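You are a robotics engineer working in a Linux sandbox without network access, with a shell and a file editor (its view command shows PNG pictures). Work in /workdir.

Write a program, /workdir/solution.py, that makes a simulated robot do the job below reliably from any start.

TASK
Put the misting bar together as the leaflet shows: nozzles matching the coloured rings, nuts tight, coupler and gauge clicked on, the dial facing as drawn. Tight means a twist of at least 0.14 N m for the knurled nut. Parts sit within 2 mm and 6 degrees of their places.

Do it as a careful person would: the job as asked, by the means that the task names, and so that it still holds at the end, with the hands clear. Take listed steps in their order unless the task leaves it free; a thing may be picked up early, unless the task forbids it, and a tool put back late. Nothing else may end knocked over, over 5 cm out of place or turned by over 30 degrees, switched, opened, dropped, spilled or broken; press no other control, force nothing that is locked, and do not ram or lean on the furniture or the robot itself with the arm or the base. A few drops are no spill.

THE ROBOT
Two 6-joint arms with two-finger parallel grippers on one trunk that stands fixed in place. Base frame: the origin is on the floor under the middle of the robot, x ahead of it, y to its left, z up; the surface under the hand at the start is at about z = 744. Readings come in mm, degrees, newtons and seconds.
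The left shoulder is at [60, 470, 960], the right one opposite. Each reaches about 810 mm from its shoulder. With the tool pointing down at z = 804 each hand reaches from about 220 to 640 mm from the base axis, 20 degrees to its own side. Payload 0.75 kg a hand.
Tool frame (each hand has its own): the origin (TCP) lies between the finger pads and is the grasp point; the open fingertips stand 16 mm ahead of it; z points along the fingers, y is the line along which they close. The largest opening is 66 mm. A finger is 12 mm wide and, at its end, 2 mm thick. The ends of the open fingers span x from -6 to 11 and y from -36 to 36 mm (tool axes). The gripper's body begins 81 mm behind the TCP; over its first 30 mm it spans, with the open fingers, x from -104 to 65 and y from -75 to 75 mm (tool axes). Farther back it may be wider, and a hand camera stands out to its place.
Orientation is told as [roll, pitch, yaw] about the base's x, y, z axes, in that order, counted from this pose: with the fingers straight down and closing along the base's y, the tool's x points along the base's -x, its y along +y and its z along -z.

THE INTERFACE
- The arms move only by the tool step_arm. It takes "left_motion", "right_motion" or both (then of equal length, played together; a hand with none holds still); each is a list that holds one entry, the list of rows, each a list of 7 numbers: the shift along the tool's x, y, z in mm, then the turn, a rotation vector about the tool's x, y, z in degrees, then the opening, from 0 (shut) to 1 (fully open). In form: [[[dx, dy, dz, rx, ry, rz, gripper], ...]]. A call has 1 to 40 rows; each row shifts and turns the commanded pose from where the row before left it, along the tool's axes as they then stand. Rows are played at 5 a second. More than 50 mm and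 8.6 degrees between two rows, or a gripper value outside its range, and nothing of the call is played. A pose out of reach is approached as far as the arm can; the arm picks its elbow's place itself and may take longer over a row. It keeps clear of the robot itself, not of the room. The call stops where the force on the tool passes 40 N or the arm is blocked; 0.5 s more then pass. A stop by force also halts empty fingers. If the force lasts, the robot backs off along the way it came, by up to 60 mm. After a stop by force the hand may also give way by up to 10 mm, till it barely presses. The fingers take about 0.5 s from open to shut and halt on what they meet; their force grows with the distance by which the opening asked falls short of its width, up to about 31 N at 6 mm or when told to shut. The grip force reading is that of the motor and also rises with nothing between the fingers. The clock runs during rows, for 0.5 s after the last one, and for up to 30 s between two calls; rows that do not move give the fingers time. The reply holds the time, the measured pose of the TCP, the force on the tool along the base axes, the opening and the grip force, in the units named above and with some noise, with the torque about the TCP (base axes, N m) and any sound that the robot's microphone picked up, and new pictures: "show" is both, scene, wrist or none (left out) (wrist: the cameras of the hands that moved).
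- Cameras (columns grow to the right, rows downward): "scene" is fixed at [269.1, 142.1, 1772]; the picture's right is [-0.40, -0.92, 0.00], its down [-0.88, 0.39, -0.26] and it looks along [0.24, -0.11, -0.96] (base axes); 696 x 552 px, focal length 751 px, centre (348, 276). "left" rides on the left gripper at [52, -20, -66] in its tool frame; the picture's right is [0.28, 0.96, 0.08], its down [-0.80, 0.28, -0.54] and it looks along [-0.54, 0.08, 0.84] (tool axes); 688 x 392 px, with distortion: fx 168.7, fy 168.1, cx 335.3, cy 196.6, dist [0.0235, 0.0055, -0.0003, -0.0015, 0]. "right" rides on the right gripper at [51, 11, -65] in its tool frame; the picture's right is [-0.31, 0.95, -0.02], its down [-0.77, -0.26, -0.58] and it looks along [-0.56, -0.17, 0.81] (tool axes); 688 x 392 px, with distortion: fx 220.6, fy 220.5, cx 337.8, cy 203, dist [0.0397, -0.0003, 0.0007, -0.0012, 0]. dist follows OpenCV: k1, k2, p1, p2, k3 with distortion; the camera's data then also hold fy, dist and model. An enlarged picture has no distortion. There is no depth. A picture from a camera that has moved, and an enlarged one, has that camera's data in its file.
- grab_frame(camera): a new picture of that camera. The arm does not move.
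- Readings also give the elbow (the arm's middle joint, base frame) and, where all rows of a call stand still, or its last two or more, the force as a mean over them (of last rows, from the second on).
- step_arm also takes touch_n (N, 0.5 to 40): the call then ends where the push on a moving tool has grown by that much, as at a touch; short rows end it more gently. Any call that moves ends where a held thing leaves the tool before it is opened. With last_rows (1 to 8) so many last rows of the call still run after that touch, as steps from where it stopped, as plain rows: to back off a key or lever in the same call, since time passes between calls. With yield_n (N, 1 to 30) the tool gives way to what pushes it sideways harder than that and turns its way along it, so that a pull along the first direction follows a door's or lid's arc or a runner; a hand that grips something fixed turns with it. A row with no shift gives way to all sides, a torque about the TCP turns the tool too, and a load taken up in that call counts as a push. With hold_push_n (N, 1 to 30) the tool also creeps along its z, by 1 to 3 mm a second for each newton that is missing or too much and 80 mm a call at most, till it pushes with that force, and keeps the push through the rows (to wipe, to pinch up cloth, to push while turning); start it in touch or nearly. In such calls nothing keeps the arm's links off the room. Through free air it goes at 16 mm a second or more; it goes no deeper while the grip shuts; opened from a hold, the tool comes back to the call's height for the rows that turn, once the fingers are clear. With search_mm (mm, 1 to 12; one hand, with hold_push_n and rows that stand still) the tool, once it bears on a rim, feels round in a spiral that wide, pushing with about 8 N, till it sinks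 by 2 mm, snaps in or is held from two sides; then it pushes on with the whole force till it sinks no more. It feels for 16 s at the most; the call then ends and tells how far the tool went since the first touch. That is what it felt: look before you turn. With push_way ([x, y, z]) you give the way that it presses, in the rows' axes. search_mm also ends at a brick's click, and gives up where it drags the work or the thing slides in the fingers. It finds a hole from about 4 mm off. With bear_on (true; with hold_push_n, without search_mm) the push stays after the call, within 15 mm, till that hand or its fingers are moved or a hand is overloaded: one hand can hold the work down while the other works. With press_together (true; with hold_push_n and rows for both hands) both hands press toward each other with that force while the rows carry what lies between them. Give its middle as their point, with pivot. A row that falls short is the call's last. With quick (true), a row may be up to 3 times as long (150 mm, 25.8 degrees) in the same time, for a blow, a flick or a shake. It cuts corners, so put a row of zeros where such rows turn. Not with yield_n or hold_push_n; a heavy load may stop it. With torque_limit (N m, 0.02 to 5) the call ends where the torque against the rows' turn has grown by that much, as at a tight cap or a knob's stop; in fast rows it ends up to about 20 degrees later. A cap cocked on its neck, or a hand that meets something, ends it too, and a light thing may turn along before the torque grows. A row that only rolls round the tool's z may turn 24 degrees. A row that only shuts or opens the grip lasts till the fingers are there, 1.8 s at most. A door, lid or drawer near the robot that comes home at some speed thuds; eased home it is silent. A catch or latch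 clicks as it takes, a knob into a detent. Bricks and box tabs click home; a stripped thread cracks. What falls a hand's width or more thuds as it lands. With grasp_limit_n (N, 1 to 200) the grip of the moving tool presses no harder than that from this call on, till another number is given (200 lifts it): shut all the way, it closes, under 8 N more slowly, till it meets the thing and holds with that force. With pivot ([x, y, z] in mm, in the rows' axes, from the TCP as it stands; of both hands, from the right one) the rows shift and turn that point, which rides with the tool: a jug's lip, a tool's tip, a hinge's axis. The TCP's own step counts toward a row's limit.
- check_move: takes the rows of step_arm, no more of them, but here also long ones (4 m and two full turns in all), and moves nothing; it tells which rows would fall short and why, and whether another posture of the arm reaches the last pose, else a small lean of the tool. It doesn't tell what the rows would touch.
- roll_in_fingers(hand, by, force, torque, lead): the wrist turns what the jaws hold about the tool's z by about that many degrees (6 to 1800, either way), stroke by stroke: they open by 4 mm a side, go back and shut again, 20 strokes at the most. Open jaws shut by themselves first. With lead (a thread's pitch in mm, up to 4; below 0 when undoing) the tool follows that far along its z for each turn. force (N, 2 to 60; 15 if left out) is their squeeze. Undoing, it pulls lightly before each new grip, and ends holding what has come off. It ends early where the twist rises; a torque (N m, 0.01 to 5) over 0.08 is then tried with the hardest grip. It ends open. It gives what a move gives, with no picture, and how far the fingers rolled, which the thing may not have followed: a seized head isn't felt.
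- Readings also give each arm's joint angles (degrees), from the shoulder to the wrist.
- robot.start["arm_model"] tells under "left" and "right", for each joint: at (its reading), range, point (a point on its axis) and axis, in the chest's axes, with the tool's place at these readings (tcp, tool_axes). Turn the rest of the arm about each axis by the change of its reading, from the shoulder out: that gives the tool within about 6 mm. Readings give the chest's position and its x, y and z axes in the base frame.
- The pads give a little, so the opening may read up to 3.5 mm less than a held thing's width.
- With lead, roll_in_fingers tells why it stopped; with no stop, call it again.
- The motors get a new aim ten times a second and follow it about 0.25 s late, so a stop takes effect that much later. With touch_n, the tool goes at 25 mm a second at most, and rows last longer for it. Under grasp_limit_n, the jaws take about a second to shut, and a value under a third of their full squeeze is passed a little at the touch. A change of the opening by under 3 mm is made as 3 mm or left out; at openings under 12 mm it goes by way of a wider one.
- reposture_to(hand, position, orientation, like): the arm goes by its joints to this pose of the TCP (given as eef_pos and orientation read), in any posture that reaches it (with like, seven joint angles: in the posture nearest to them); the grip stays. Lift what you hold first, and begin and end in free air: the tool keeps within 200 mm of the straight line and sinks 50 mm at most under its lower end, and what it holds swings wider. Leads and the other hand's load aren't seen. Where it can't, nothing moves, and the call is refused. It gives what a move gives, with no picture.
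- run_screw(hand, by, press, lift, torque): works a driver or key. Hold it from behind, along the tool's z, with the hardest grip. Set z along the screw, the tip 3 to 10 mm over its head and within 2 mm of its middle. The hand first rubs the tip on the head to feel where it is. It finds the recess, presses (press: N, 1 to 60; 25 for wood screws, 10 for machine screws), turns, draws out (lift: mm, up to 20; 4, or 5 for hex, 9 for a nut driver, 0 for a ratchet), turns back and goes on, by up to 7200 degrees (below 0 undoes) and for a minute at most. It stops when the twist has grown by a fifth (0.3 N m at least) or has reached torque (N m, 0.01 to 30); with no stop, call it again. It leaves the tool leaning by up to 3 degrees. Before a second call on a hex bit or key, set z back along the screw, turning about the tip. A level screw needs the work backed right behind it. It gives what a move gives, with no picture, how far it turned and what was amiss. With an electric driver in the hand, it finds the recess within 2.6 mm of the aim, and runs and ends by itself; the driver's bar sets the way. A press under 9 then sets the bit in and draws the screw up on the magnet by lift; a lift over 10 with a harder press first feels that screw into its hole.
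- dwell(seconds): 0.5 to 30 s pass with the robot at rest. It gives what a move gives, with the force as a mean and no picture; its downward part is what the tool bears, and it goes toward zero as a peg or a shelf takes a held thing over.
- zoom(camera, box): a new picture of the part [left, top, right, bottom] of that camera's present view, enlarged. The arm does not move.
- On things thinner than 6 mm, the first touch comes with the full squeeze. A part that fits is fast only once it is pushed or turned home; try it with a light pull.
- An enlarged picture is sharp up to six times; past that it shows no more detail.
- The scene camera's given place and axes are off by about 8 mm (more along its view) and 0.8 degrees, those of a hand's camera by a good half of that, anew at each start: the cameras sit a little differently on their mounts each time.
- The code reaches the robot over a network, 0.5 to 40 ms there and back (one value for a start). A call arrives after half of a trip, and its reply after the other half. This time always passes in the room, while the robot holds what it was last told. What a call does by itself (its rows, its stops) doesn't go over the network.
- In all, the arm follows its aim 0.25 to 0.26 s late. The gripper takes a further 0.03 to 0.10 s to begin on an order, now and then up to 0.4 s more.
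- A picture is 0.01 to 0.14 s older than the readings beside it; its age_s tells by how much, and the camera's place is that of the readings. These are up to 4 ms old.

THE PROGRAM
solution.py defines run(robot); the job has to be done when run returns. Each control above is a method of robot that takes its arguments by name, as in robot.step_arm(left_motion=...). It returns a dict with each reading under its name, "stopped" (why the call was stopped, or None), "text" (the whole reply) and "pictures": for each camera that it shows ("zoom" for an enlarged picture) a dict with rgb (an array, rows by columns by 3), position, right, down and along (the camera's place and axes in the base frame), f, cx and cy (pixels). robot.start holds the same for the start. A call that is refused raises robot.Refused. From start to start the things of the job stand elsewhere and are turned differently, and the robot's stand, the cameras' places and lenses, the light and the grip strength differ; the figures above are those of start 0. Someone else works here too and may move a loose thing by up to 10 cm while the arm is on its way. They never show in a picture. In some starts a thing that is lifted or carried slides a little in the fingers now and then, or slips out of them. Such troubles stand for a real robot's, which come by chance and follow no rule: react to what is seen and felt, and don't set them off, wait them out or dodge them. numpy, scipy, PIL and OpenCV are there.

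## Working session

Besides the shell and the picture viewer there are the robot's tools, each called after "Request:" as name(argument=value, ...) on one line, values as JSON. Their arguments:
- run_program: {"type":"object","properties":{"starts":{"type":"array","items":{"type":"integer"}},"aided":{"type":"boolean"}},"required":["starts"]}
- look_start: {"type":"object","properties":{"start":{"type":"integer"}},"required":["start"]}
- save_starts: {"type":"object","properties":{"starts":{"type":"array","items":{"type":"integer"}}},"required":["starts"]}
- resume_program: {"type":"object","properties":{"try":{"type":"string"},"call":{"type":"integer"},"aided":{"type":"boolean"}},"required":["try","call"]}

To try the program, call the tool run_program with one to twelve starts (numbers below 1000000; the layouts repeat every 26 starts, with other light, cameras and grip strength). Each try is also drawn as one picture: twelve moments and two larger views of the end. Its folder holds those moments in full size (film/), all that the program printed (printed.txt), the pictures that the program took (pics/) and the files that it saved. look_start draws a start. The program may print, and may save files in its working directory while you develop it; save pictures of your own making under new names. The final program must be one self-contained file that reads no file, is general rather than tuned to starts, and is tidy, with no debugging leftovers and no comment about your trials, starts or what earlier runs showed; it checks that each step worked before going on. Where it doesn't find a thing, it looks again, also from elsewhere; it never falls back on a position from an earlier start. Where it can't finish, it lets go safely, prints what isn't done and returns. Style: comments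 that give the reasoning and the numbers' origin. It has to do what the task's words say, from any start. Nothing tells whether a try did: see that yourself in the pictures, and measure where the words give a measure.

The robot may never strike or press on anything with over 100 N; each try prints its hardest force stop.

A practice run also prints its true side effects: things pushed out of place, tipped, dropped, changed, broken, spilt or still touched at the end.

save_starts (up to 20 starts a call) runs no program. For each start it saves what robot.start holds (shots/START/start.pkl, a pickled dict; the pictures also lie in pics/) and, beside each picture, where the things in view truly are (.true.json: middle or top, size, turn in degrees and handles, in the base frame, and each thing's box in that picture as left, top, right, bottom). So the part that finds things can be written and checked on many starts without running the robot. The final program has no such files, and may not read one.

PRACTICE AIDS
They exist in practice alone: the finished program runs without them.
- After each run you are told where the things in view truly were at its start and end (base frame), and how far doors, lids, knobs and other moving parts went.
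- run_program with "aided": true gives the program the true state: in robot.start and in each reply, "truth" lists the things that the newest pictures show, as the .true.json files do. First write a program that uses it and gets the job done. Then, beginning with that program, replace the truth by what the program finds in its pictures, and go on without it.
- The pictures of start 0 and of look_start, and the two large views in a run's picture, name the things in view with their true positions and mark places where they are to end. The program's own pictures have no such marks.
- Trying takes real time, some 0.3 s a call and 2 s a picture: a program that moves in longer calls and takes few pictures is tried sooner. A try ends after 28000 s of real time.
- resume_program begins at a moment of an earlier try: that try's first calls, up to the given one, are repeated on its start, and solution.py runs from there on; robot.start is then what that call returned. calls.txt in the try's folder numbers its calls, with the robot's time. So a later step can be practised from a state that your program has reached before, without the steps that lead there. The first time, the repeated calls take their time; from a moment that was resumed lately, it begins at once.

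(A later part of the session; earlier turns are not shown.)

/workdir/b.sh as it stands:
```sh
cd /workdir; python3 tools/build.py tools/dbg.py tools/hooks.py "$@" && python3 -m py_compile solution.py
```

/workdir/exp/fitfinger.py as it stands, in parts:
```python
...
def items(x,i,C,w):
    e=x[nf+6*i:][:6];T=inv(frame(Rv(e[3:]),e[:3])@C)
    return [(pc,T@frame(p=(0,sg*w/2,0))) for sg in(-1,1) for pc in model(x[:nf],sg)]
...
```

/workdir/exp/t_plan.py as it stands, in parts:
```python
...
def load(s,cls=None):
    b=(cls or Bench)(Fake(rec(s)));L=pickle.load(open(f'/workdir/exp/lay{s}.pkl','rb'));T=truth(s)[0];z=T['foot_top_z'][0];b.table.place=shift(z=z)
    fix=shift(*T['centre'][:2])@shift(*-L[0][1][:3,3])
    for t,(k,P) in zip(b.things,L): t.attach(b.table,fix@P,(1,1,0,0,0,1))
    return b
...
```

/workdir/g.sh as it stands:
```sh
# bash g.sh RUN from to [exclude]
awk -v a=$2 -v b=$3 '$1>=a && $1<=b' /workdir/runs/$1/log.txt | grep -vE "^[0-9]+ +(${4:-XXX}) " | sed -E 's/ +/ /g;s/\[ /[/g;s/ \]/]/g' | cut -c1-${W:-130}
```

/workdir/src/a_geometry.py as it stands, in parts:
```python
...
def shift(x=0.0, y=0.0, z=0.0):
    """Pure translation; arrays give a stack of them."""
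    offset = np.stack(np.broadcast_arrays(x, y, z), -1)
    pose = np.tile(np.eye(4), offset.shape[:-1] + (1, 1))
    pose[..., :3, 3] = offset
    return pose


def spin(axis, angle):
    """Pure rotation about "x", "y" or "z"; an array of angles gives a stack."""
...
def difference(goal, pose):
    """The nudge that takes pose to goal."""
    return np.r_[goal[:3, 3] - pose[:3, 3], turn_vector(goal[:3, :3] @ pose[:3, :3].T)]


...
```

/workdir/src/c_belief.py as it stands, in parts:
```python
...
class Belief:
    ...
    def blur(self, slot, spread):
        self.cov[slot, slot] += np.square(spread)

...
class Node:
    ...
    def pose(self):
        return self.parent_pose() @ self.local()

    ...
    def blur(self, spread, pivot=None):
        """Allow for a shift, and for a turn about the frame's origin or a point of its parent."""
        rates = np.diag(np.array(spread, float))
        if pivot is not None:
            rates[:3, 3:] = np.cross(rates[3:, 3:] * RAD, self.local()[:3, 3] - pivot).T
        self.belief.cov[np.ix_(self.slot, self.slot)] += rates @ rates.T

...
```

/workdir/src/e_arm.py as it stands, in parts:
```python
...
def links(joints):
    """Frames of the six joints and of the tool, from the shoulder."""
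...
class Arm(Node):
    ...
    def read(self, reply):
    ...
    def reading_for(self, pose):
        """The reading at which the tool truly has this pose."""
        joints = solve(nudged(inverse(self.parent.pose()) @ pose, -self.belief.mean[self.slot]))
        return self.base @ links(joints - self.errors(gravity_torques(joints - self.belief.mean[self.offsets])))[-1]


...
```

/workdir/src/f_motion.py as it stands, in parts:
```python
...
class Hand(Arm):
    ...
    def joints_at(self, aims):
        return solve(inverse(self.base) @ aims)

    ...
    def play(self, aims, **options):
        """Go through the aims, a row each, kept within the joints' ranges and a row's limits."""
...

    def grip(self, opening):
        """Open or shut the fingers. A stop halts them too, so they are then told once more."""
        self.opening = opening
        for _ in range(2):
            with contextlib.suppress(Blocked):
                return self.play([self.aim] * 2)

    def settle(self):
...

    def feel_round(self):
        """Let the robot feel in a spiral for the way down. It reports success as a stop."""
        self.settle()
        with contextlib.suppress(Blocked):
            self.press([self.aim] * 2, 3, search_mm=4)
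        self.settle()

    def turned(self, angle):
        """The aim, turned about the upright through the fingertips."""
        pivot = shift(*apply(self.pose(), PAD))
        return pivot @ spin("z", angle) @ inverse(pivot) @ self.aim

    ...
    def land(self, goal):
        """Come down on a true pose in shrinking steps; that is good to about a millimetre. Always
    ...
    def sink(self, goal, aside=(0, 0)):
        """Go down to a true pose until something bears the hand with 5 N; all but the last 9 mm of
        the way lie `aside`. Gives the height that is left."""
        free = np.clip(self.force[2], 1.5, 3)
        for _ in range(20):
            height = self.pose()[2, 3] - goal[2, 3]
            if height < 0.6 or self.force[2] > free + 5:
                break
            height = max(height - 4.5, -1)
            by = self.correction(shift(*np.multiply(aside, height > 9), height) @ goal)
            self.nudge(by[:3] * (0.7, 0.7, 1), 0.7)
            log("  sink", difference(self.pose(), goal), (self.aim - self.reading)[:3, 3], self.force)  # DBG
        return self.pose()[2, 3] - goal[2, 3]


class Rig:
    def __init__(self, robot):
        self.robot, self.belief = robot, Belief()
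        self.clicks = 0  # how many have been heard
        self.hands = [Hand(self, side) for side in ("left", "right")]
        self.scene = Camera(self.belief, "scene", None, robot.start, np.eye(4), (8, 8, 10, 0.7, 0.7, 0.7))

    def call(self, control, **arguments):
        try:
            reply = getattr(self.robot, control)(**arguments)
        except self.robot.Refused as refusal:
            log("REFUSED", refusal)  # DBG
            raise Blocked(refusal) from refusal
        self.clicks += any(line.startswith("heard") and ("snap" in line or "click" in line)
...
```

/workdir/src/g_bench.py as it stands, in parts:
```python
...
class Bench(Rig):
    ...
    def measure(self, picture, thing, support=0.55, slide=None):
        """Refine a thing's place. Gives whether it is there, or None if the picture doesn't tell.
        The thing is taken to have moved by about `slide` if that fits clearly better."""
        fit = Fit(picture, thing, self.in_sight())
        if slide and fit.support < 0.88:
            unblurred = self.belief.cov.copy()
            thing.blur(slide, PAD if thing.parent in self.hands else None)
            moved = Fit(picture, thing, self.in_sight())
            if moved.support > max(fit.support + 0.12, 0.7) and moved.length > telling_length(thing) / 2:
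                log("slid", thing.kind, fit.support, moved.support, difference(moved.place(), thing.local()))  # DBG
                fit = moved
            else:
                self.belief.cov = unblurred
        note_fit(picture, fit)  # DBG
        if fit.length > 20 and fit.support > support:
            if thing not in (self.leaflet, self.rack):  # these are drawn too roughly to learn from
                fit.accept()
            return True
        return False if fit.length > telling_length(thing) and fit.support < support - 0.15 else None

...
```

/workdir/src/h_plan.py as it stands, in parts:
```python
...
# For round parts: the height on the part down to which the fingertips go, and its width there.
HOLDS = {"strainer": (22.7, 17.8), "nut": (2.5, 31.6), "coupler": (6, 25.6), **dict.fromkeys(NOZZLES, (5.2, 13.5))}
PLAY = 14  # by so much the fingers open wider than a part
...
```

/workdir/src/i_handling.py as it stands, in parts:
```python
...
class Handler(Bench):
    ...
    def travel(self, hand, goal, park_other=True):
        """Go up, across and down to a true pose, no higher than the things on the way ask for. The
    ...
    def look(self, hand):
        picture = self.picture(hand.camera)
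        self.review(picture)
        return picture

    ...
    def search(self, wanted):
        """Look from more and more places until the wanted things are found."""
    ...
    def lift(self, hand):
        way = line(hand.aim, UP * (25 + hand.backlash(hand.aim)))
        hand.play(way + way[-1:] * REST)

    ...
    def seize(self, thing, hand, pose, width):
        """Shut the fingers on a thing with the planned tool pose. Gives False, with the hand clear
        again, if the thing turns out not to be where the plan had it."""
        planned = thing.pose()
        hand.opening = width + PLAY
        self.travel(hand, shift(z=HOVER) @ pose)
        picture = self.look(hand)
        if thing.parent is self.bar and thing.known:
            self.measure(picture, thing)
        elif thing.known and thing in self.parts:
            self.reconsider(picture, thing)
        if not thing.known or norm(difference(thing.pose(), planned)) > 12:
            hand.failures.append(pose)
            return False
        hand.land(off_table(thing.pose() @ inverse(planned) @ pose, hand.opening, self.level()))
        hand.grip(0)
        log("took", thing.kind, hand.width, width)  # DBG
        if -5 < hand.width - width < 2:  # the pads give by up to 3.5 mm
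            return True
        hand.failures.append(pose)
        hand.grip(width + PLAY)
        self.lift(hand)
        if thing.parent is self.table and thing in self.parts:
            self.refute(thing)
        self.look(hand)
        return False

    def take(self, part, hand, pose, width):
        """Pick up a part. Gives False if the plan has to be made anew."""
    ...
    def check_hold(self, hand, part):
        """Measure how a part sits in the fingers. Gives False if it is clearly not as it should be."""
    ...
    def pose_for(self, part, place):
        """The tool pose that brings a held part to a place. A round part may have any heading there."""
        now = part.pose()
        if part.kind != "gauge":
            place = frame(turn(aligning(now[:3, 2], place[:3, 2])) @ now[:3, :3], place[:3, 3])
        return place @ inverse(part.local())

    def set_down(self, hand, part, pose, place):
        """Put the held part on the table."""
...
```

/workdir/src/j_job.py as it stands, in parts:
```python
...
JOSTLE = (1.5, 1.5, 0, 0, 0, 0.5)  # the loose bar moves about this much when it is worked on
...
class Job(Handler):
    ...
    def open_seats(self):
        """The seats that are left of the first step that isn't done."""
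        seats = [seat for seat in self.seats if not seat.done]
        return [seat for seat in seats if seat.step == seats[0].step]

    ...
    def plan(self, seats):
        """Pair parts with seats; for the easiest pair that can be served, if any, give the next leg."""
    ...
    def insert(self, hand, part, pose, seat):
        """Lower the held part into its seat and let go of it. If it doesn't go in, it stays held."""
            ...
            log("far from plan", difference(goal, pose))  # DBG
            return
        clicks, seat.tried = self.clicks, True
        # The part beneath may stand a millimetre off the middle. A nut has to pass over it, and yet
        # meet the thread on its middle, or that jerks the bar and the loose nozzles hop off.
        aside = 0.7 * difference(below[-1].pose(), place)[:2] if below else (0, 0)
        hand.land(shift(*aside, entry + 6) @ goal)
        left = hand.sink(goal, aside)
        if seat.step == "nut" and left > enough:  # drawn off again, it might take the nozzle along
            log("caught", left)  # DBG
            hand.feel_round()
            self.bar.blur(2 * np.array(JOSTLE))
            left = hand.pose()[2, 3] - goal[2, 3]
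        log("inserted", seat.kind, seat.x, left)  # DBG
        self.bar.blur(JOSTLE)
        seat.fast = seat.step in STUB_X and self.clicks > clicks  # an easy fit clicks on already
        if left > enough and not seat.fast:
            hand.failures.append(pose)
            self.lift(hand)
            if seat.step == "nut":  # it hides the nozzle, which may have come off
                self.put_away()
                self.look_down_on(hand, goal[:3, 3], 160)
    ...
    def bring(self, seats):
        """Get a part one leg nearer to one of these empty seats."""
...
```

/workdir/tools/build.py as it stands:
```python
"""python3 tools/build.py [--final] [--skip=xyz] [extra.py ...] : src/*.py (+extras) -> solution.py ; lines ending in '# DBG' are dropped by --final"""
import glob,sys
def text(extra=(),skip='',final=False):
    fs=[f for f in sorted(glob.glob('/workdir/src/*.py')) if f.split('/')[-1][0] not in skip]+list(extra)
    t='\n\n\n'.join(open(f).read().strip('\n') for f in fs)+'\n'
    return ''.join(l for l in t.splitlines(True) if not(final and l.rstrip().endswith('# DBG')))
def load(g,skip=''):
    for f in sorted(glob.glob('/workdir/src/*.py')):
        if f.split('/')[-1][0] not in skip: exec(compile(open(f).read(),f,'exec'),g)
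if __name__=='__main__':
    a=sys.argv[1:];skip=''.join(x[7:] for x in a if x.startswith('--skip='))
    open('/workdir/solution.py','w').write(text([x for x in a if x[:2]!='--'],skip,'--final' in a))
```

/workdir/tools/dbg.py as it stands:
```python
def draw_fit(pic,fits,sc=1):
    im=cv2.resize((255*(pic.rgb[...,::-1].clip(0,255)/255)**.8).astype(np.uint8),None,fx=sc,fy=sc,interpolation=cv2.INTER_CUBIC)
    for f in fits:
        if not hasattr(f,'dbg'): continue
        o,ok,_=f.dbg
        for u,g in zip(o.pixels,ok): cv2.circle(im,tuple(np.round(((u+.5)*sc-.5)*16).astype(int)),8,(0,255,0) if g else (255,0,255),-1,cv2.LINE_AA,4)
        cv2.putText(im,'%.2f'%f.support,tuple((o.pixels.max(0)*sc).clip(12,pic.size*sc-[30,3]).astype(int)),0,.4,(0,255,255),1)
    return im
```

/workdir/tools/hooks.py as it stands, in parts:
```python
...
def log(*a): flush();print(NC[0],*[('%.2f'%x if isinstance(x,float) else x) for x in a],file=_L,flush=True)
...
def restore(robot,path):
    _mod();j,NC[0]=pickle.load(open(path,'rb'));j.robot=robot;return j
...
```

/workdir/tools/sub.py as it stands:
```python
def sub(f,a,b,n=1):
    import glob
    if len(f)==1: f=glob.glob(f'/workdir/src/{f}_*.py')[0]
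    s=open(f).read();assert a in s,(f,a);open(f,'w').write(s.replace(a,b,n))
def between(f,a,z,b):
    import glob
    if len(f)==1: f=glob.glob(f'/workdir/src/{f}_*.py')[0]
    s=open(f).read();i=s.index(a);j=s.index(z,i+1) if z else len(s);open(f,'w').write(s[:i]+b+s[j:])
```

```bash
cd /workdir && cat > exp/t_stops.py <<'E'
import glob,re,sys
rows=[]
for d in sorted(glob.glob('runs/0[3-9][0-9]_start*')):
    if d[5:8]<'035' or d[5:8] in('041','042','043','044','045','046','049','050','051','052','053'): continue
    try: L=open(d+'/log.txt').read().split('\n')
    except: continue
    for i,l in enumerate(L):
        m=re.search(r'passed its limit at (\d+) N',l)
        if m:
            prev=[x for x in L[max(0,i-4):i] if 'see' not in x][-1]
            nxt=[x for x in L[i+1:i+5] if 'see' not in x][0]
            print(d[5:],m.group(1),'|',re.sub(' +',' ',prev)[:70],'|',re.sub(' +',' ',nxt)[:60])
E
python3 exp/t_stops.py
```

```text
035_start2 40 | 437 TEXT step_arm heard: snap | 438 BLOCKED stopped in row 2 (left hand): the force on the t
035_start2 40 | 438 TEXT step_arm stopped in row 2 (left hand): the force on the tool  | 442 SAVED coupler
054_start39 40 | 157 landed 0 [ 0. 1.1 2.4 0.1 -0.3 -0.4] | 159 took yellow nozzle 12.50 13.50
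054_start48 65 | 150 landed 0 [ 0.6 -0.9 1.3 -0.7 -0.2 -0.3] | 152 took yellow nozzle 12.60 13.50
054_start48 40 | 247 landed 1 [-0.8 -0.1 0.1 -0. -0.3 0. ] | 249 took green nozzle 12.60 13.50
```

```bash
cd /workdir && cat > exp/t_took.py <<'E'
import glob,re,sys,numpy as np
R={}
for d in sorted(glob.glob('runs/0[3-9][0-9]_start*')):
    if d[5:8] not in('039','040','048','054'): continue
    try: L=open(d+'/log.txt').read().split('\n')
    except: continue
    last=None;stop=0;lean=0
    for i,l in enumerate(L):
        if 'LEG' in l:
            lean=float(re.findall(r'lean \[ *([-\d.]+)',l)[0])
        if 'landed' in l: last=np.array(re.findall(r'-?\d+\.\d*',l[l.index('['):]),float);stop=0
        if 'passed its limit' in l: stop=int(re.search(r'at (\d+) N',l).group(1))
        m=re.search(r'took (.*) ([\d.]+) ([\d.]+)',l)
        if m and 'nozzle' in m.group(1): R.setdefault('n',[]).append((last[2],np.hypot(*last[:2]),float(m.group(2))-float(m.group(3)),stop,lean))
a=np.array(R['n']);print(len(a))
for lo,hi in((-9,-1),(-1,0),(0,.5),(.5,1),(1,1.5),(1.5,2),(2,3),(3,9)):
    b=a[(a[:,0]>=lo)&(a[:,0]<hi)];print(lo,hi,len(b),'wide',(b[:,2]>0).sum(),'narrow',(b[:,2]<-2.5).sum(),'stops',(b[:,3]>0).sum())
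np.set_printoptions(precision=1,suppress=True)
print(a[(a[:,2]>0)|(a[:,3]>0)|(a[:,2]<-2.5)])
E
python3 exp/t_took.py
```

```text
185
-9 -1 3 wide 0 narrow 0 stops 0
-1 0 48 wide 1 narrow 0 stops 0
0 0.5 42 wide 0 narrow 0 stops 1
0.5 1 39 wide 1 narrow 0 stops 0
1 1.5 24 wide 1 narrow 0 stops 1
1.5 2 13 wide 0 narrow 0 stops 0
2 3 16 wide 4 narrow 0 stops 1
3 9 0 wide 0 narrow 0 stops 0
[[ 2.   1.5  2.4  0.   5. ]
 [ 1.3  1.6  2.7  0.  10.2]
 [-0.8  1.   1.6  0.  44.1]
 [ 2.4  0.6  3.3  0.   0. ]
 [ 2.4  1.1 -1.  40.  10. ]
 [ 0.8  1.   2.1  0.   0. ]
 [ 2.2  0.9  1.9  0.  35. ]
 [ 1.3  1.1 -0.9 65.   0. ]
 [ 0.1  0.8 -0.9 40.  35. ]
 [ 2.7  2.3  2.3  0.   5. ]]
```

```bash
cd /workdir && cat > solution.py <<'E'
def run(robot):
    for lim in (5,200):
        r=robot.step_arm(left_motion=[[[0,0,0,0,0,0,0]]*2],grasp_limit_n=lim)
        print(r['time_s'],r['stopped'],r['left_gripper_width'],r['left_wrist_force'],r['left_eef_pos'],r['left_grip_force'])
E
echo ok
```

```text
ok
```

Request:
resume_program(try="054_start48", call=150)

```text
start 48: the program ran to its end; ended at 265 s after 2 calls; force stops 0; side effects: mb tip4 is still touched; picture: runs/055_start48/film.png
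truly, at the start (base frame, mm): misting bar middle [486.0, 125.0, 769.0], turned -88.0 degrees; strainer middle [307.0, -83.0, 755.0], turned -31.0 degrees; red nozzle middle [403.0, -18.0, 746.0], turned -78.0 degrees; strainer middle [584.0, 98.0, 755.0], turned -97.0 degrees; yellow nozzle middle [343.0, -245.0, 746.0], turned -86.0 degrees; strainer middle [241.0, 282.0, 755.0], turned 61.0 degrees; green nozzle middle [342.0, 96.0, 746.0], turned -178.0 degrees; strainer middle [269.0, 103.0, 755.0], turned 102.0 degrees; green nozzle middle [440.0, -188.0, 746.0], turned -118.0 degrees; strainer middle [410.0, 174.0, 755.0], turned -44.0 degrees; yellow nozzle middle [281.0, 60.0, 746.0], turned 43.0 degrees; knurled nut middle [652.0, -297.0, 747.0], turned 12.0 degrees; knurled nut middle [405.0, -136.0, 747.0], turned -77.0 degrees; knurled nut middle [409.0, -299.0, 747.0], turned 122.0 degrees; knurled nut middle [419.0, -90.0, 747.0], turned -48.0 degrees; knurled nut middle [579.0, -166.0, 747.0], turned 153.0 degrees
truly, at the end (base frame, mm): misting bar middle [485.0, 125.0, 769.0], turned -88.0 degrees; strainer middle [489.0, 5.0, 797.0], turned 31.0 degrees; red nozzle middle [403.0, -18.0, 746.0], turned -78.0 degrees; strainer middle [486.0, 65.0, 797.0], turned -136.0 degrees; yellow nozzle middle [343.0, -245.0, 746.0], turned -86.0 degrees; strainer middle [484.0, 125.0, 797.0], turned 132.0 degrees; green nozzle middle [342.0, 96.0, 746.0], turned -178.0 degrees; strainer middle [482.0, 185.0, 797.0], turned 14.0 degrees; green nozzle middle [440.0, -188.0, 746.0], turned -118.0 degrees; strainer middle [481.0, 245.0, 797.0], turned -134.0 degrees; yellow nozzle middle [284.0, 61.0, 746.0], turned 23.0 degrees; knurled nut middle [652.0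, -297.0, 747.0], turned 12.0 degrees; knurled nut middle [405.0, -136.0, 747.0], turned -77.0 degrees; knurled nut middle [409.0, -299.0, 747.0], turned 122.0 degrees; knurled nut middle [419.0, -90.0, 747.0], turned -48.0 degrees; knurled nut middle [579.0, -166.0, 747.0], turned 153.0 degrees
263.6 None 16.3 [-3.6, 6.6, 2.0] [286.8, 62.8, 754.2] 6.2
264.6 None 15.5 [-3.2, 5.6, 2.6] [286.9, 62.9, 754.0] 32.6
```

```bash
cd /workdir && grep -c "inserted nut" runs/0{35,36,38,39,40,48,54}_start*/log.txt | awk -F: '{s+=$2} END{print s" nut insertions"}'; for f in runs/0{35,36,38,39,40,48,54}_start*/log.txt; do grep -H -E "caught|inserted nut [-0-9]+ ([5-9]|[1-9][0-9])\." $f | cut -c6-100; done; W=170 bash g.sh 054_start33 0 9999 | grep -B14 -A5 caught | head -60
cat > exp/t_took2.py <<'E'
import glob,re,sys,numpy as np
R={}
for d in sorted(glob.glob('runs/0[3-9][0-9]_start*')):
    if d[5:8] <'039': continue
    try: L=open(d+'/log.txt').read().split('\n')
    except: continue
    for l in L:
        m=re.search(r'took (.*) ([\d.]+) ([\d.]+)',l)
        if m: R.setdefault((m.group(1).split()[-1],m.group(3)),[]).append(float(m.group(2))-float(m.group(3)))
for k,v in R.items(): print(k,len(v),np.percentile(v,[0,1,10,50,90,99,100]).round(1))
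E
python3 exp/t_took2.py
```

```text
222 nut insertions
038_start24/log.txt:416 inserted nut -120 9.35
039_start21/log.txt:476 inserted nut -60 8.46
039_start21/log.txt:491 inserted nut -60 10.85
039_start22/log.txt:328 inserted nut 60 8.14
040_start26/log.txt:284 inserted nut 120 9.38
048_start33/log.txt:379 inserted nut 60 5.39
048_start38/log.txt:440 caught 11.69
048_start38/log.txt:443 inserted nut 0 11.81
048_start45/log.txt:311 inserted nut 120 5.26
048_start45/log.txt:359 inserted nut 0 5.55
048_start46/log.txt:318 inserted nut -120 5.47
048_start51/log.txt:381 inserted nut 60 5.03
048_start61/log.txt:348 inserted nut 0 5.43
048_start61/log.txt:400 inserted nut -120 5.19
054_start33/log.txt:325 caught 8.83
316 see right nut0.99/75
316 rims 0.193 0.031
316 land right [0.6 1.7 -20.8 0.6 0.6 0.] [0.2 1.9 3.8] 52.68
317 land right [1.5 -0.5 -5.4 0.2 0.1 -0.2] [1.6 1.4 5.6] 53.47
318 land right [1.7 1.6 0.4 0.5 -0.4 -0.5] [4.1 2. 7.9] 53.60
318 land right [1.7 1.6 0.4 0.5 -0.4 -0.5] [4.1 2. 7.9] 53.60
318 landed 0 [1.7 1.6 0.4 0.5 -0.4 -0.5]
319 sink [-1.5 -1.7 29.4 -0.6 0.4 0.5] [4.5 2.3 7.6] [-6.6 -5.9 0.8]
320 sink [-0.7 -1.1 25.4 -0.5 0.4 0.6] [4.1 2.2 7.1] [-5.6 -4.9 0.4]
321 sink [-0.2 -0.6 20.6 -0.5 0.4 0.6] [4.2 2.3 7.4] [-4.8 -4.5 1.]
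322 sink [-0.4 -0.5 14.2 -0.7 0.6 0.6] [4.6 2.4 9.3] [-9. -5.7 -0.2]
323 sink [0.3 0. 11.1 -0.6 0.5 0.6] [4.2 2.1 7.8] [-6.8 -6.2 0.6]
324 sink [2.1 1.6 10.2 -0.1 -0. 0.6] [2.1 0.5 4.2] [0.8 0.7 2.7]
325 sink [2.8 2.1 8.8 0.1 -0.3 0.6] [0.7 -0.5 1.1] [4.9 3.5 11.3]
325 caught 8.83
327 TEXT step_arm the right tool went since the first touch: [-8.1, 7.6, -0.4]
328 inserted nut 120 -0.74
329 TEXT step_arm heard: thud, thud
330 TEXT step_arm heard: thud, thud
331 see right bar0.97/370 lea0.97/364 rac0.90/66 cou0.98/102 nut1.00/115
('strainer', '17.80') 190 [-1.7 -1.6 -1.5 -1.3 -1.2 -1.1 -1.1]
('nozzle', '13.50') 212 [-1.6 -1.5 -1.3 -1.3 -1.   2.4  3.3]
('nut', '31.60') 748 [-1.7 -1.6 -1.5 -1.  -0.7 -0.6 -0.6]
('coupler', '25.60') 59 [-1.8 -1.8 -1.5 -1.  -0.8 -0.6 -0.6]
('gauge', '38.80') 46 [-1.7 -1.7 -1.7 -1.5 -1.4 -1.3 -1.3]
('gauge', '18.00') 30 [-1.3 -1.3 -1.3 -1.2 -1.1 -1.  -1. ]
('bar', '27') 13 [-0.6 -0.6 -0.6 -0.5 -0.5 -0.5 -0.5]
('gauge', '25.60') 7 [-3.9 -3.9 -3.6 -0.8 -0.7 -0.6 -0.6]
('strainer', '36.90') 2 [-6.1 -6.  -5.6 -3.6 -1.6 -1.2 -1.1]
('nozzle', '18.90') 1 [-0.7 -0.7 -0.7 -0.7 -0.7 -0.7 -0.7]
('nozzle', '17.90') 5 [-2.1 -2.1 -2.1 -2.1 -1.6 -1.4 -1.4]
('nut', '21.35') 2 [-3.7 -3.6 -3.6 -3.5 -3.4 -3.4 -3.4]
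('coupler', '46.20') 5 [-1.8 -1.8 -1.7 -1.4 -1.1 -1.  -1. ]
```

```bash
cd /workdir; cat exp/x14.py; ls runs | grep -E "^05[0-4]" | tr '\n' ' '; grep SAVED runs/054_start*/log.txt | grep p20 | cut -c6-
```

```text
def run(robot):
    j=restore(robot,'/workdir/runs/040_start26/p20.pkl');j.refuted=[];R=[]
    def rates(h):
        axes,points=joint_axes(h.base@links(h.joints));return (np.cross(axes,h.reading[:3,3]-points).T*RAD)[:,[0,1,4]]
    def go(h,dq):
        q=h.joints_at(h.aim);q[[0,1,4]]+=dq;h.play([h.base@links(q)[-1]])
    for rep in range(6):
      for seat in j.seats[10:15]:
        hand,pose,w=j.reach_seat(seat).best();hand.opening=30
        goal=shift(3*rep,0,50)@pose
        for mode in 'AEFG':
            j.travel(hand,shift(z=58)@goal);hand.land(shift(z=34)@goal);hand.sink(shift(z=20)@goal);P=[]
            def rec():
                d=difference(hand.pose(),goal);P.append(np.r_[d,hand.joints_at(hand.aim)-hand.joints,hand.joints]);return d[:3]
            d=rec()
            for k in range(25):
                if d[2]<0.6: break
                J=rates(hand);off=norm(d[:2])
                if mode=='A': hand.nudge(hand.correction(shift(z=max(d[2]-4.5,-1))@goal)[:3]*(0.6,0.6,1),3)
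                elif mode=='E':
                    if off>.7 and 3<d[2]<8 and k<12: hand.nudge(hand.correction(shift(z=d[2]-.5)@goal)[:3]*(.8,.8,1),3)
                    else: hand.nudge(hand.correction(shift(z=max(d[2]-4.5,-1))@goal)[:3]*(0.6,0.6,1),3)
                elif mode=='F': hand.nudge(hand.correction(shift(z=max(d[2]-3,-1))@goal)[:3],3)
                else: hand.nudge(hand.correction(shift(z=max(d[2]-4.5,-1))@goal)[:3]*(0.7,0.7,1),0.6)
                d=rec()
            R.append((mode,seat.x,np.array(P)))
    pickle.dump(R,open('R.pkl','wb'))
050_start26 051_start26 052_start26 053_start26 054_start28 054_start33 054_start39 054_start43 054_start44 054_start46 054_start47 054_start48 054_start50 054_start53 054_start55 054_start57 054_start28/log.txt:271 SAVED p20
054_start33/log.txt:275 SAVED p20
054_start39/log.txt:277 SAVED p20
054_start43/log.txt:270 SAVED p20
054_start44/log.txt:287 SAVED p20
054_start46/log.txt:259 SAVED p20
054_start47/log.txt:298 SAVED p20
054_start48/log.txt:262 SAVED p20
054_start50/log.txt:286 SAVED p20
054_start53/log.txt:259 SAVED p20
054_start55/log.txt:298 SAVED p20
054_start57/log.txt:262 SAVED p20
```

```bash
cd /workdir && cat tools/sub.py | head -20; cp -r src /tmp/src_054; python3 - <<'E'
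import sys;sys.path.insert(0,'tools')
from sub import *
between('f','    def feel_round(self):','    def turned(self, angle):','')
sub('f','''        return self.pose()[2, 3] - goal[2, 3]

''','''        return self.pose()[2, 3] - goal[2, 3]

    def draw_out(self, goal):
        """Rise straight up, and once off what bore the hand, toward a true pose. In a plain lift the
        wrist starts long before the shoulder and swings the tool several millimetres aside. Here the
        aim of each joint gains only what that joint still lacks."""
        start, end = self.reading.copy(), self.reading_for(goal)
        for _ in range(40):
            if self.reading[2, 3] > end[2, 3]:
                break
            ahead = (end if self.reading[2, 3] > start[2, 3] + 2.5 else start).copy()
            ahead[2, 3] = self.reading[2, 3] + 4
            self.play([self.base @ links(self.joints_at(self.aim) + 0.8 * (self.joints_at(ahead) - self.joints))[-1]])
            log("  draw", difference(self.pose(), goal), self.force)  # DBG

''')
sub('f','''    def grip(self, opening):
        """Open or shut the fingers. A stop halts them too, so they are then told once more."""
        self.opening = opening
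        for _ in range(2):
            with contextlib.suppress(Blocked):
                return self.play([self.aim] * 2)
''','''    def grip(self, opening, **options):
        """Open or shut the fingers. A stop halts them too, so they are then told once more."""
        self.opening = opening
        for _ in range(2):
            with contextlib.suppress(Blocked):
                return self.play([self.aim] * 2, **options)

    def grasp(self):
        """Shut gently, then firmly. At full speed a fingertip may jam on a part's edge with a jolt."""
        for squeeze in (5, 200):
            self.grip(0, grasp_limit_n=squeeze)
''')
sub('i','''        hand.grip(0)
        log("took"''','''        hand.grasp()
        log("took"''')
sub('i','hand.width - width < 2:','hand.width - width < 0.8:')
between('j','        if seat.step == "nut" and left > enough:','        log("inserted"','')
sub('j','''            hand.failures.append(pose)
            self.lift(hand)
            if seat.step''','''            hand.failures.append(pose)
            hand.draw_out(shift(*aside, entry + 3) @ goal)
            self.lift(hand)
            if seat.step''')
sub('h','(5.2, 13.5)','(6.8, 13.5)')
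E
diff -r /tmp/src_054 src | head -90
cat > exp/x15.py <<'E'
def run(robot):
    j=restore(robot,SRC)
    for n in range(5):
        seats=[s for s in j.open_seats() if not s.part]
        if seats[0].step!='nut': print('lost',seats[0].kind,seats[0].x);return
        while True:
            leg=j.plan(seats)
            if not leg: j.bring(seats);continue
            if leg.start is None or j.take(leg.part,leg.hand,leg.start,leg.width):
                if leg.seat: break
                j.set_down(leg.hand,leg.part,leg.end,leg.place)
        hand,part,seat=leg.hand,leg.part,leg.seat
        for k in range(4):
            j.travel(hand,shift(z=58)@leg.end);j.look(hand);j.check_hold(hand,part)
            goal=j.pose_for(part,j.bar.pose()@seat.place)
            off=3.2*spin('z',hand.joints[0]+90*k)[:2,0]
            hand.land(shift(*off,34)@goal);left=hand.sink(shift(*off,5)@goal)+5
            d=difference(hand.pose(),goal)[:3];log('TEST',seat.x,k,d);n0=NC[0]
            hand.draw_out(shift(z=31)@goal);print(seat.x,k,d,NC[0]-n0,end=';');j.lift(hand);j.bar.blur(JOSTLE)
        j.insert(hand,part,leg.end,seat);print()
E
echo "SRC='/workdir/runs/054_start33/p20.pkl'" > exp/cfg.py; bash b.sh exp/cfg.py exp/x15.py
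```

```text
def sub(f,a,b,n=1):
    import glob
    if len(f)==1: f=glob.glob(f'/workdir/src/{f}_*.py')[0]
    s=open(f).read();assert a in s,(f,a);open(f,'w').write(s.replace(a,b,n))
def between(f,a,z,b):
    import glob
    if len(f)==1: f=glob.glob(f'/workdir/src/{f}_*.py')[0]
    s=open(f).read();i=s.index(a);j=s.index(z,i+1) if z else len(s);open(f,'w').write(s[:i]+b+s[j:])
diff -r /tmp/src_054/f_motion.py src/f_motion.py
64c64
<     def grip(self, opening):
---
>     def grip(self, opening, **options):
69c69,74
<                 return self.play([self.aim] * 2)
---
>                 return self.play([self.aim] * 2, **options)
> 
>     def grasp(self):
>         """Shut gently, then firmly. At full speed a fingertip may jam on a part's edge with a jolt."""
>         for squeeze in (5, 200):
>             self.grip(0, grasp_limit_n=squeeze)
84,90d88
<     def feel_round(self):
<         """Let the robot feel in a spiral for the way down. It reports success as a stop."""
<         self.settle()
<         with contextlib.suppress(Blocked):
<             self.press([self.aim] * 2, 3, search_mm=4)
<         self.settle()
< 
148a147,159
> 
>     def draw_out(self, goal):
>         """Rise straight up, and once off what bore the hand, toward a true pose. In a plain lift the
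>         wrist starts long before the shoulder and swings the tool several millimetres aside. Here the
>         aim of each joint gains only what that joint still lacks."""
>         start, end = self.reading.copy(), self.reading_for(goal)
>         for _ in range(40):
>             if self.reading[2, 3] > end[2, 3]:
>                 break
>             ahead = (end if self.reading[2, 3] > start[2, 3] + 2.5 else start).copy()
>             ahead[2, 3] = self.reading[2, 3] + 4
>             self.play([self.base @ links(self.joints_at(self.aim) + 0.8 * (self.joints_at(ahead) - self.joints))[-1]])
>             log("  draw", difference(self.pose(), goal), self.force)  # DBG
diff -r /tmp/src_054/h_plan.py src/h_plan.py
16c16
< HOLDS = {"strainer": (22.7, 17.8), "nut": (2.5, 31.6), "coupler": (6, 25.6), **dict.fromkeys(NOZZLES, (5.2, 13.5))}
---
> HOLDS = {"strainer": (22.7, 17.8), "nut": (2.5, 31.6), "coupler": (6, 25.6), **dict.fromkeys(NOZZLES, (6.8, 13.5))}
diff -r /tmp/src_054/i_handling.py src/i_handling.py
133c133
<         hand.grip(0)
---
>         hand.grasp()
135c135
<         if -5 < hand.width - width < 2:  # the pads give by up to 3.5 mm
---
>         if -5 < hand.width - width < 0.8:  # the pads give by up to 3.5 mm
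diff -r /tmp/src_054/j_job.py src/j_job.py
206,210d205
<         if seat.step == "nut" and left > enough:  # drawn off again, it might take the nozzle along
<             log("caught", left)  # DBG
<             hand.feel_round()
<             self.bar.blur(2 * np.array(JOSTLE))
<             left = hand.pose()[2, 3] - goal[2, 3]
215a211
>             hand.draw_out(shift(*aside, entry + 3) @ goal)
```

Request:
resume_program(try="054_start33", call=275)

```text
start 33: the program ran to its end; ended at 1045 s after 446 calls; force stops 0; side effects: mb nut3 is still touched; picture: runs/056_start33/film.png
truly, at the start (base frame, mm): misting bar middle [490.0, 49.0, 765.0], turned -90.0 degrees; strainer middle [363.0, 49.0, 751.0], turned 156.0 degrees; red nozzle middle [694.0, -142.0, 742.0], turned 145.0 degrees; strainer middle [285.0, 26.0, 751.0], turned 95.0 degrees; yellow nozzle middle [322.0, -155.0, 742.0], turned -96.0 degrees; strainer middle [364.0, -17.0, 751.0], turned -72.0 degrees; green nozzle middle [333.0, -255.0, 742.0], turned -44.0 degrees; strainer middle [262.0, 200.0, 751.0], turned 10.0 degrees; green nozzle middle [400.0, -255.0, 742.0], turned -151.0 degrees; strainer middle [400.0, 362.0, 751.0], turned -102.0 degrees; yellow nozzle middle [412.0, -33.0, 742.0], turned 15.0 degrees; knurled nut middle [595.0, 145.0, 744.0], turned -18.0 degrees; knurled nut middle [494.0, -201.0, 744.0], turned 164.0 degrees; knurled nut middle [297.0, -47.0, 744.0], turned 103.0 degrees; knurled nut middle [299.0, 366.0, 744.0], turned -47.0 degrees; knurled nut middle [365.0, -71.0, 744.0], turned 66.0 degrees
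truly, at the end (base frame, mm): misting bar middle [488.0, 51.0, 765.0], turned -90.0 degrees; red nozzle middle [504.0, 123.0, 740.0], turned 14.0 degrees; yellow nozzle middle [489.0, -70.0, 815.0], turned -58.0 degrees; strainer middle [487.0, -9.0, 793.0], turned -44.0 degrees; green nozzle middle [487.0, -9.0, 815.0], turned -100.0 degrees; strainer middle [488.0, 50.0, 793.0], turned 80.0 degrees; green nozzle middle [488.0, 51.0, 815.0], turned -171.0 degrees; strainer middle [488.0, 171.0, 793.0], turned 167.0 degrees; yellow nozzle middle [487.0, 111.0, 815.0], turned 1.0 degrees; knurled nut middle [595.0, 145.0, 744.0], turned -18.0 degrees; knurled nut middle [488.0, -69.0, 808.0], turned 156.0 degrees; knurled nut middle [487.0, 111.0, 808.0], turned 99.0 degrees; knurled nut middle [486.0, 171.0, 864.0], turned -107.0 degrees; knurled nut middle [365.0, -71.0, 744.0], turned 66.0 degrees; hose coupler middle [580.0, -76.0, 746.0], turned -39.0 degrees; strainer holder middle [331.0, 220.0, 743.0], turned -73.0 degrees
-60 0 [ 2.1 -2.1  4.5] 17;-60 1 [3.8 0.6 9.3] 18;-60 2 [0.8 0.2 8.6] 19;-60 3 [-2.8 -1.   1.4] 17;
120 0 [ 2.9  3.  10.9] 18;120 1 [-0.3  4.3 10.9] 18;120 2 [-1.  -0.8 12. ] 18;120 3 [ 3.7 -0.5 10.7] 18;
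-120 0 [ 2.5 -1.8 12. ] 15;-120 1 [ 3.7  1.3 12.1] 15;-120 2 [ 1.2 -0.4  8.3] 18;-120 3 [ 0.9 -5.1 10.8] 16;
lost red nozzle -120
```

```bash
cd /workdir && grep -n "TEST\|thud\|unseated\|slid" runs/056_start33/log.txt | cut -d: -f2- | cut -c1-100; n=$(grep "TEST -120 3" runs/056_start33/log.txt | cut -d' ' -f1); W=100 bash g.sh 056_start33 $((n-5)) $((n+19))
```

```text
300 TEST -60 0 [ 2.1 -2.1  4.5]
331 TEST -60 1 [3.8 0.6 9.3]
363 TEST -60 2 [0.8 0.2 8.6]
396 TEST -60 3 [-2.8 -1.   1.4]
454 TEST 120 0 [ 2.9  3.  10.9]
486 TEST 120 1 [-0.3  4.3 10.9]
517 TEST 120 2 [-1.  -0.8 12. ]
550 TEST 120 3 [ 3.7 -0.5 10.7]
614 TEST -120 0 [ 2.5 -1.8 12. ]
641 TEST -120 1 [ 3.7  1.3 12.1]
671 TEST -120 2 [ 1.2 -0.4  8.3]
702 TEST -120 3 [ 0.9 -5.1 10.8]
720 TEXT step_arm heard: thud
721 unseated red nozzle -120
697 sink [-1.6 0.9 20.6 0.6 0.9 -0.1] [3.3 -3.9 6.3] [-6.3 5. 1.7]
698 sink [-1.5 0.3 15.1 0.8 1.1 -0.2] [4. -3.7 7.2] [-8.4 5.6 1.4]
699 sink [-0.6 -0.3 11.3 0.7 1. -0.1] [4.8 -2.4 6.5] [-9. 6.3 0.8]
700 sink [0.7 -0.8 8. 0.5 0.8 -0.2] [4. -1.6 5.4] [-5.7 3.2 1.7]
701 sink [2.4 -2.1 6.9 0.2 0.3 -0.2] [1.8 0.2 2.] [2.2 -0.5 4.4]
702 sink [2.7 -2.5 5.8 -0.1 0.1 -0.2] [0.7 1.3 -1.4] [2.9 -4.4 11.]
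702 TEST -120 3 [0.9 -5.1 10.8]
703 draw [0.9 -5.1 -20.2 -0.1 0.1 -0.2] [-0.6 -1.4 8.2]
704 draw [0.8 -5.1 -20.2 0. 0.2 -0.3] [-0.9 -0.7 2.8]
705 draw [0. -4.4 -20.3 0.2 0.5 -0.2] [0.1 -0.3 0.4]
706 draw [-0.9 -3.5 -20.3 0.4 0.6 -0.] [4. -3.8 0.9]
707 draw [-0.8 -3.3 -20.3 0.2 0.7 -0.1] [-0.3 -0.5 -0.1]
708 draw [-0.7 -3.4 -20.3 0.2 0.7 -0.1] [-5.6 4.9 -0.8]
709 draw [-0.4 -3.3 -20.1 0.3 0.6 -0.1] [-2.8 1.9 -2.2]
710 draw [1.1 -4.8 -20.2 -0.2 0.3 -0.] [5.6 -4.4 -1.4]
711 draw [0.8 -4.8 -20.2 -0.1 0.3 -0.1] [-0.3 2. -3.7]
712 draw [0.2 -4.5 -18.5 0.1 0.5 -0.1] [-0.7 2. -3.3]
713 draw [1.1 -4.8 -15.3 -0. 0.2 -0.1] [2.7 -1.9 -3.6]
714 draw [1.1 -4.5 -8.9 -0.3 -0.2 -0.] [11. -7.9 -0.8]
715 draw [0.4 -2.2 -5.8 -0. -0.5 -0.2] [9.3 -6.4 -2.5]
716 draw [-0.2 0.7 -4. 0.2 -0.1 -0.2] [7.8 -5.5 -2.5]
717 draw [-0.8 1.7 -2. 0.4 0.2 -0.2] [0.5 -0.1 -3.8]
718 draw [-1. 0.7 0.1 -0.1 0.2 -0.1] [0. 0.5 -4.3]
720 TEXT step_arm heard: thud
721 see left bar0.95/495 lea0.99/199 rac0.90/101 cou0.88/133 nut1.00/50
721 unseated red nozzle -120
```

```bash
cd /workdir; cat > exp/t_sink.py <<'E'
import glob,re,sys,numpy as np
np.set_printoptions(precision=1,suppress=True,linewidth=200)
out=[]
for d in sorted(glob.glob('runs/%s_start*'%sys.argv[1])):
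    L=open(d+'/log.txt').read().split('\n');S=[];el=0
    for l in L:
        v=np.array(re.findall(r'-?\d+\.\d*',l),float)
        if ' land ' in l: el=v[-1];S=[]
        if ' sink ' in l: S.append(v[:3])
        if 'inserted nut' in l and S:
            S=np.array(S);r=np.hypot(S[:,0],S[:,1]);out.append((el,np.interp(9.5,S[::-1,2],r[::-1]),np.interp(2.5,S[::-1,2],r[::-1]),r.max()))
a=np.array(out)
for lo,hi in((0,50),(50,56),(56,62),(62,70),(70,200)):
    b=a[(a[:,0]>=lo)&(a[:,0]<hi)]
    if len(b): print(lo,hi,len(b),'at9.5',np.sort(b[:,1])[::-1][:8],'at2.5',np.sort(b[:,2])[::-1][:8],'max',np.sort(b[:,3])[::-1][:6])
E
python3 exp/t_sink.py 054
```

```text
0 50 4 at9.5 [1.2 0.8 0.8 0.7] at2.5 [1.9 0.9 0.8 0.7] max [2.  1.9 1.9 1.5]
50 56 11 at9.5 [3.1 1.7 1.5 1.4 1.2 1.2 0.8 0.8] at2.5 [3.5 1.5 0.9 0.9 0.8 0.8 0.8 0.6] max [3.5 2.8 1.9 1.9 1.7 1.6]
56 62 32 at9.5 [2.9 2.  1.8 1.6 1.4 1.4 1.4 1.3] at2.5 [2.4 1.8 1.7 1.3 1.3 1.3 1.1 1.1] max [3.5 2.8 2.6 2.3 2.2 2.2]
62 70 6 at9.5 [1.4 1.1 0.8 0.7 0.4 0.1] at2.5 [1.4 0.6 0.5 0.4 0.3 0.2] max [1.5 1.4 1.3 1.1 1.1 0.8]
70 200 7 at9.5 [1.6 1.4 1.3 1.3 1.3 0.7 0.7] at2.5 [1.8 0.9 0.8 0.7 0.6 0.4 0.2] max [3.  2.5 2.5 2.3 1.6 1.3]
```

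```bash
cd /workdir && python3 - <<'E'
import pickle,numpy as np
np.set_printoptions(precision=2,suppress=True,linewidth=200)
R=pickle.load(open('runs/053_start26/R.pkl','rb'))
G=[r for r in R if r[0]=='G']
G.sort(key=lambda r:-np.hypot(r[2][:,0],r[2][:,1]).max())
for m,x,P in G[:4]+G[-2:]:
    w=np.radians(P[0,12]);rad=P[:,0]*np.cos(w)+P[:,1]*np.sin(w);tan=-P[:,0]*np.sin(w)+P[:,1]*np.cos(w)
    print(x,P[0,12:].round());print(np.c_[rad,tan,P[:,2],P[:,[7,8,10]],P[:,[13,14,16]]-P[0,[13,14,16]]])
E
```

```text
120 [ 38.  45.  53.   2.  85. 131.]
[[-1.85 -0.2  20.01 -1.93 -0.38  0.18  0.    0.    0.  ]
 [-1.5  -0.22 18.11 -1.65 -0.4   0.12 -0.02  0.41 -0.59]
 [ 0.42 -0.16 18.23 -1.42  0.08 -0.09  0.02  0.29 -1.01]
 [ 0.19 -0.12 14.64 -1.28  0.   -0.01 -0.02  1.06 -1.88]
 [-0.09 -0.16 12.24 -1.17  0.2  -0.32  0.01  1.47 -2.32]
 [-0.01 -0.21  8.76 -0.96 -0.   -0.12 -0.01  2.17 -3.22]
 [ 0.    0.16  6.05 -0.7  -0.13 -0.04 -0.06  2.79 -4.  ]
 [ 0.    0.17  2.87 -0.46 -0.32  0.12 -0.09  3.46 -4.86]
 [ 0.2   0.28  0.57 -0.31 -0.27  0.07 -0.04  3.82 -5.41]]
0 [46. 50. 45.  2. 65. -1.]
[[-0.29  0.16 20.45 -3.03  0.71 -0.74  0.    0.    0.  ]
 [-0.44  0.2  16.75 -2.86  0.52 -0.61 -0.03  0.8  -0.86]
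 [-0.23  0.31 14.35 -2.61  0.42 -0.56 -0.09  1.4  -1.62]
 [ 0.39  0.43 12.36 -2.43  0.48 -0.5  -0.11  1.9  -2.39]
 [-0.4  -0.31  7.66 -2.33  0.24 -0.37 -0.16  2.9  -3.33]
 [-1.68 -0.28  2.66 -2.11 -0.21 -0.33 -0.14  3.79 -4.04]
 [-0.55 -0.1   3.07 -1.82 -0.07 -0.36 -0.19  3.9  -4.5 ]
 [ 0.42 -0.07  1.97 -1.62  0.05 -0.38 -0.11  4.03 -5.01]
 [ 1.05 -0.09  0.68 -1.56  0.17 -0.27 -0.14  4.4  -5.66]
 [ 0.13 -0.02 -1.92 -1.57  0.07 -0.35 -0.1   4.78 -5.88]]
-60 [-42.  46.  52.  -4.  67.  13.]
[[ 0.6   0.5  19.41 -2.76  0.43 -0.6   0.    0.    0.  ]
 [-0.25  0.42 15.01 -2.76  0.46 -0.73  0.03  0.78 -0.72]
 [-0.16 -0.57 11.91 -2.57  0.33 -0.6   0.02  1.42 -1.55]
 [-0.72 -0.25  8.11 -2.3  -0.05 -0.36 -0.04  2.3  -2.46]
 [-0.29 -0.13  6.01 -2.04 -0.1  -0.38  0.01  2.64 -3.05]
 [ 0.21 -0.08  5.02 -1.71 -0.11 -0.38 -0.07  3.05 -3.69]
 [ 1.42  0.21  4.22 -1.58  0.28 -0.5  -0.05  3.24 -4.31]
 [-0.07  0.09 -0.18 -1.56  0.3  -0.76 -0.02  4.01 -4.89]]
120 [ 38.  41.  60.   3.  80. 131.]
[[-0.18  0.56 20.27 -0.39  0.27 -0.37  0.    0.    0.  ]
 [-0.4  -0.04 14.96 -0.48  0.27 -0.43  0.33  0.43 -0.62]
 [-0.23 -0.3   9.76 -0.5   0.19 -0.32  0.64  0.88 -1.38]
 [ 0.17 -1.39  6.66 -0.44  0.35 -0.48  0.85  1.1  -1.86]
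 [ 0.43 -1.21  3.16 -0.49  0.63 -0.73  1.11  1.3  -2.33]
 [ 0.15 -0.09 -2.74 -0.66  0.61 -0.6   1.45  1.84 -3.14]]
0 [46. 50. 45.  2. 65. -1.]
[[ 0.23  0.62 19.96 -2.88  0.39 -0.65  0.    0.    0.  ]
 [ 0.22  0.5  16.56 -2.97  0.77 -0.93  0.11  0.45 -0.55]
 [-0.15  0.49 10.74 -2.93  0.41 -0.52  0.1   1.59 -1.79]
 [-0.6  -0.19  6.53 -2.79  0.21 -0.46  0.13  2.35 -2.57]
 [-0.18 -0.02  4.74 -2.54  0.2  -0.5   0.15  2.71 -3.15]
 [ 0.51 -0.12  3.05 -2.35  0.32 -0.51  0.16  3.09 -3.84]
 [-0.62  0.07 -1.56 -2.29  0.11 -0.46  0.13  4.02 -4.63]]
120 [ 38.  41.  61.   3.  78. 131.]
[[-0.54  0.09 18.2  -0.16 -0.18 -0.02  0.    0.    0.  ]
 [ 0.08  0.24 14.   -0.24  0.04 -0.21  0.42  0.06 -0.42]
 [-0.08  0.36  8.2  -0.42  0.1  -0.24  0.81  0.47 -1.08]
 [ 0.01  0.17  3.8  -0.43  0.15 -0.28  1.09  0.83 -1.71]
 [ 0.08  0.12 -0.3  -0.31  0.01 -0.12  1.23  1.37 -2.54]]
```

```bash
cd /workdir && grep -h -A1 -E "slid bar" runs/0{39,40,48,54}_start*/log.txt | grep -v "^--" | sed -E 's/ +/ /g' | paste - - | awk '{print $4,$5,$6,$7,$8,$9,$(NF>20?0:0)}' | cut -c1-30 > /tmp/a; grep -h -A1 -E "slid bar" runs/0{39,40,48,54}_start*/log.txt | grep -v "^--" | sed -E 's/ +/ /g' | paste - - | sed -E 's/.*slid bar //; s/\t[0-9]+ see [a-z]+ / /' | cut -c1-64 | sort -k2 -n | head -24; wc -l /tmp/a; grep -H "gone bar" runs/0{39,40,48,54}_start*/log.txt | cut -c6-
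```

```text
0.42 0.72 [-10.3 2.9 0. 0. 0. 1. ] bar0.72/621 rac0.92/380 cou0.
0.59 0.76 [24.9 14.3 0. 0. 0. 5.4] bar0.76/428 rac0.80/296 gau0.
0.61 0.81 [-4.1 -3.2 0. 0. 0. 1.3] bar0.81/1290 lea1.00/255 cou0
0.67 0.81 [-3.9 -3.1 0. 0. 0. 1.3] bar0.81/1307 lea1.00/259 cou1
0.15 0.88 [-6. 0.9 0. 0. 0. 0.4] bar0.88/422 rac0.77/424 nut0.87
0.04 0.92 [ 7.3 -1.5 0. 0. 0. -0.4] bar0.92/297 lea0.97/60
0.28 0.92 [-25.7 -12.4 0. 0. 0. -5.6] bar0.92/346 lea0.96/108 ra
0.73 0.94 [-1.4 0. 0. 0. 0. -3.8] bar0.94/230 rac0.96/160 cou0.8
0.74 0.96 [ 3.1 -0.2 0. 0. 0. -3.7] bar0.96/157 lea0.82/445 rac0
9 /tmp/a
039_start21/log.txt:267 gone bar [531.7  29.9 742.1]
048_start51/log.txt:873 gone bar [499.   29.3 731.4]
```

```bash
cd /workdir && python3 - <<'E'
import sys;sys.path.insert(0,'tools')
from sub import *
sub('g','''            if moved.support > max(fit.support + 0.12, 0.7) and moved.length''','''            needed = max(fit.support + 0.12, 0.85 if thing is self.bar else 0.7)  # a tube fits anywhere along itself
            if moved.support > needed and moved.length''')
E
bash b.sh
```

```text
(no output)
```

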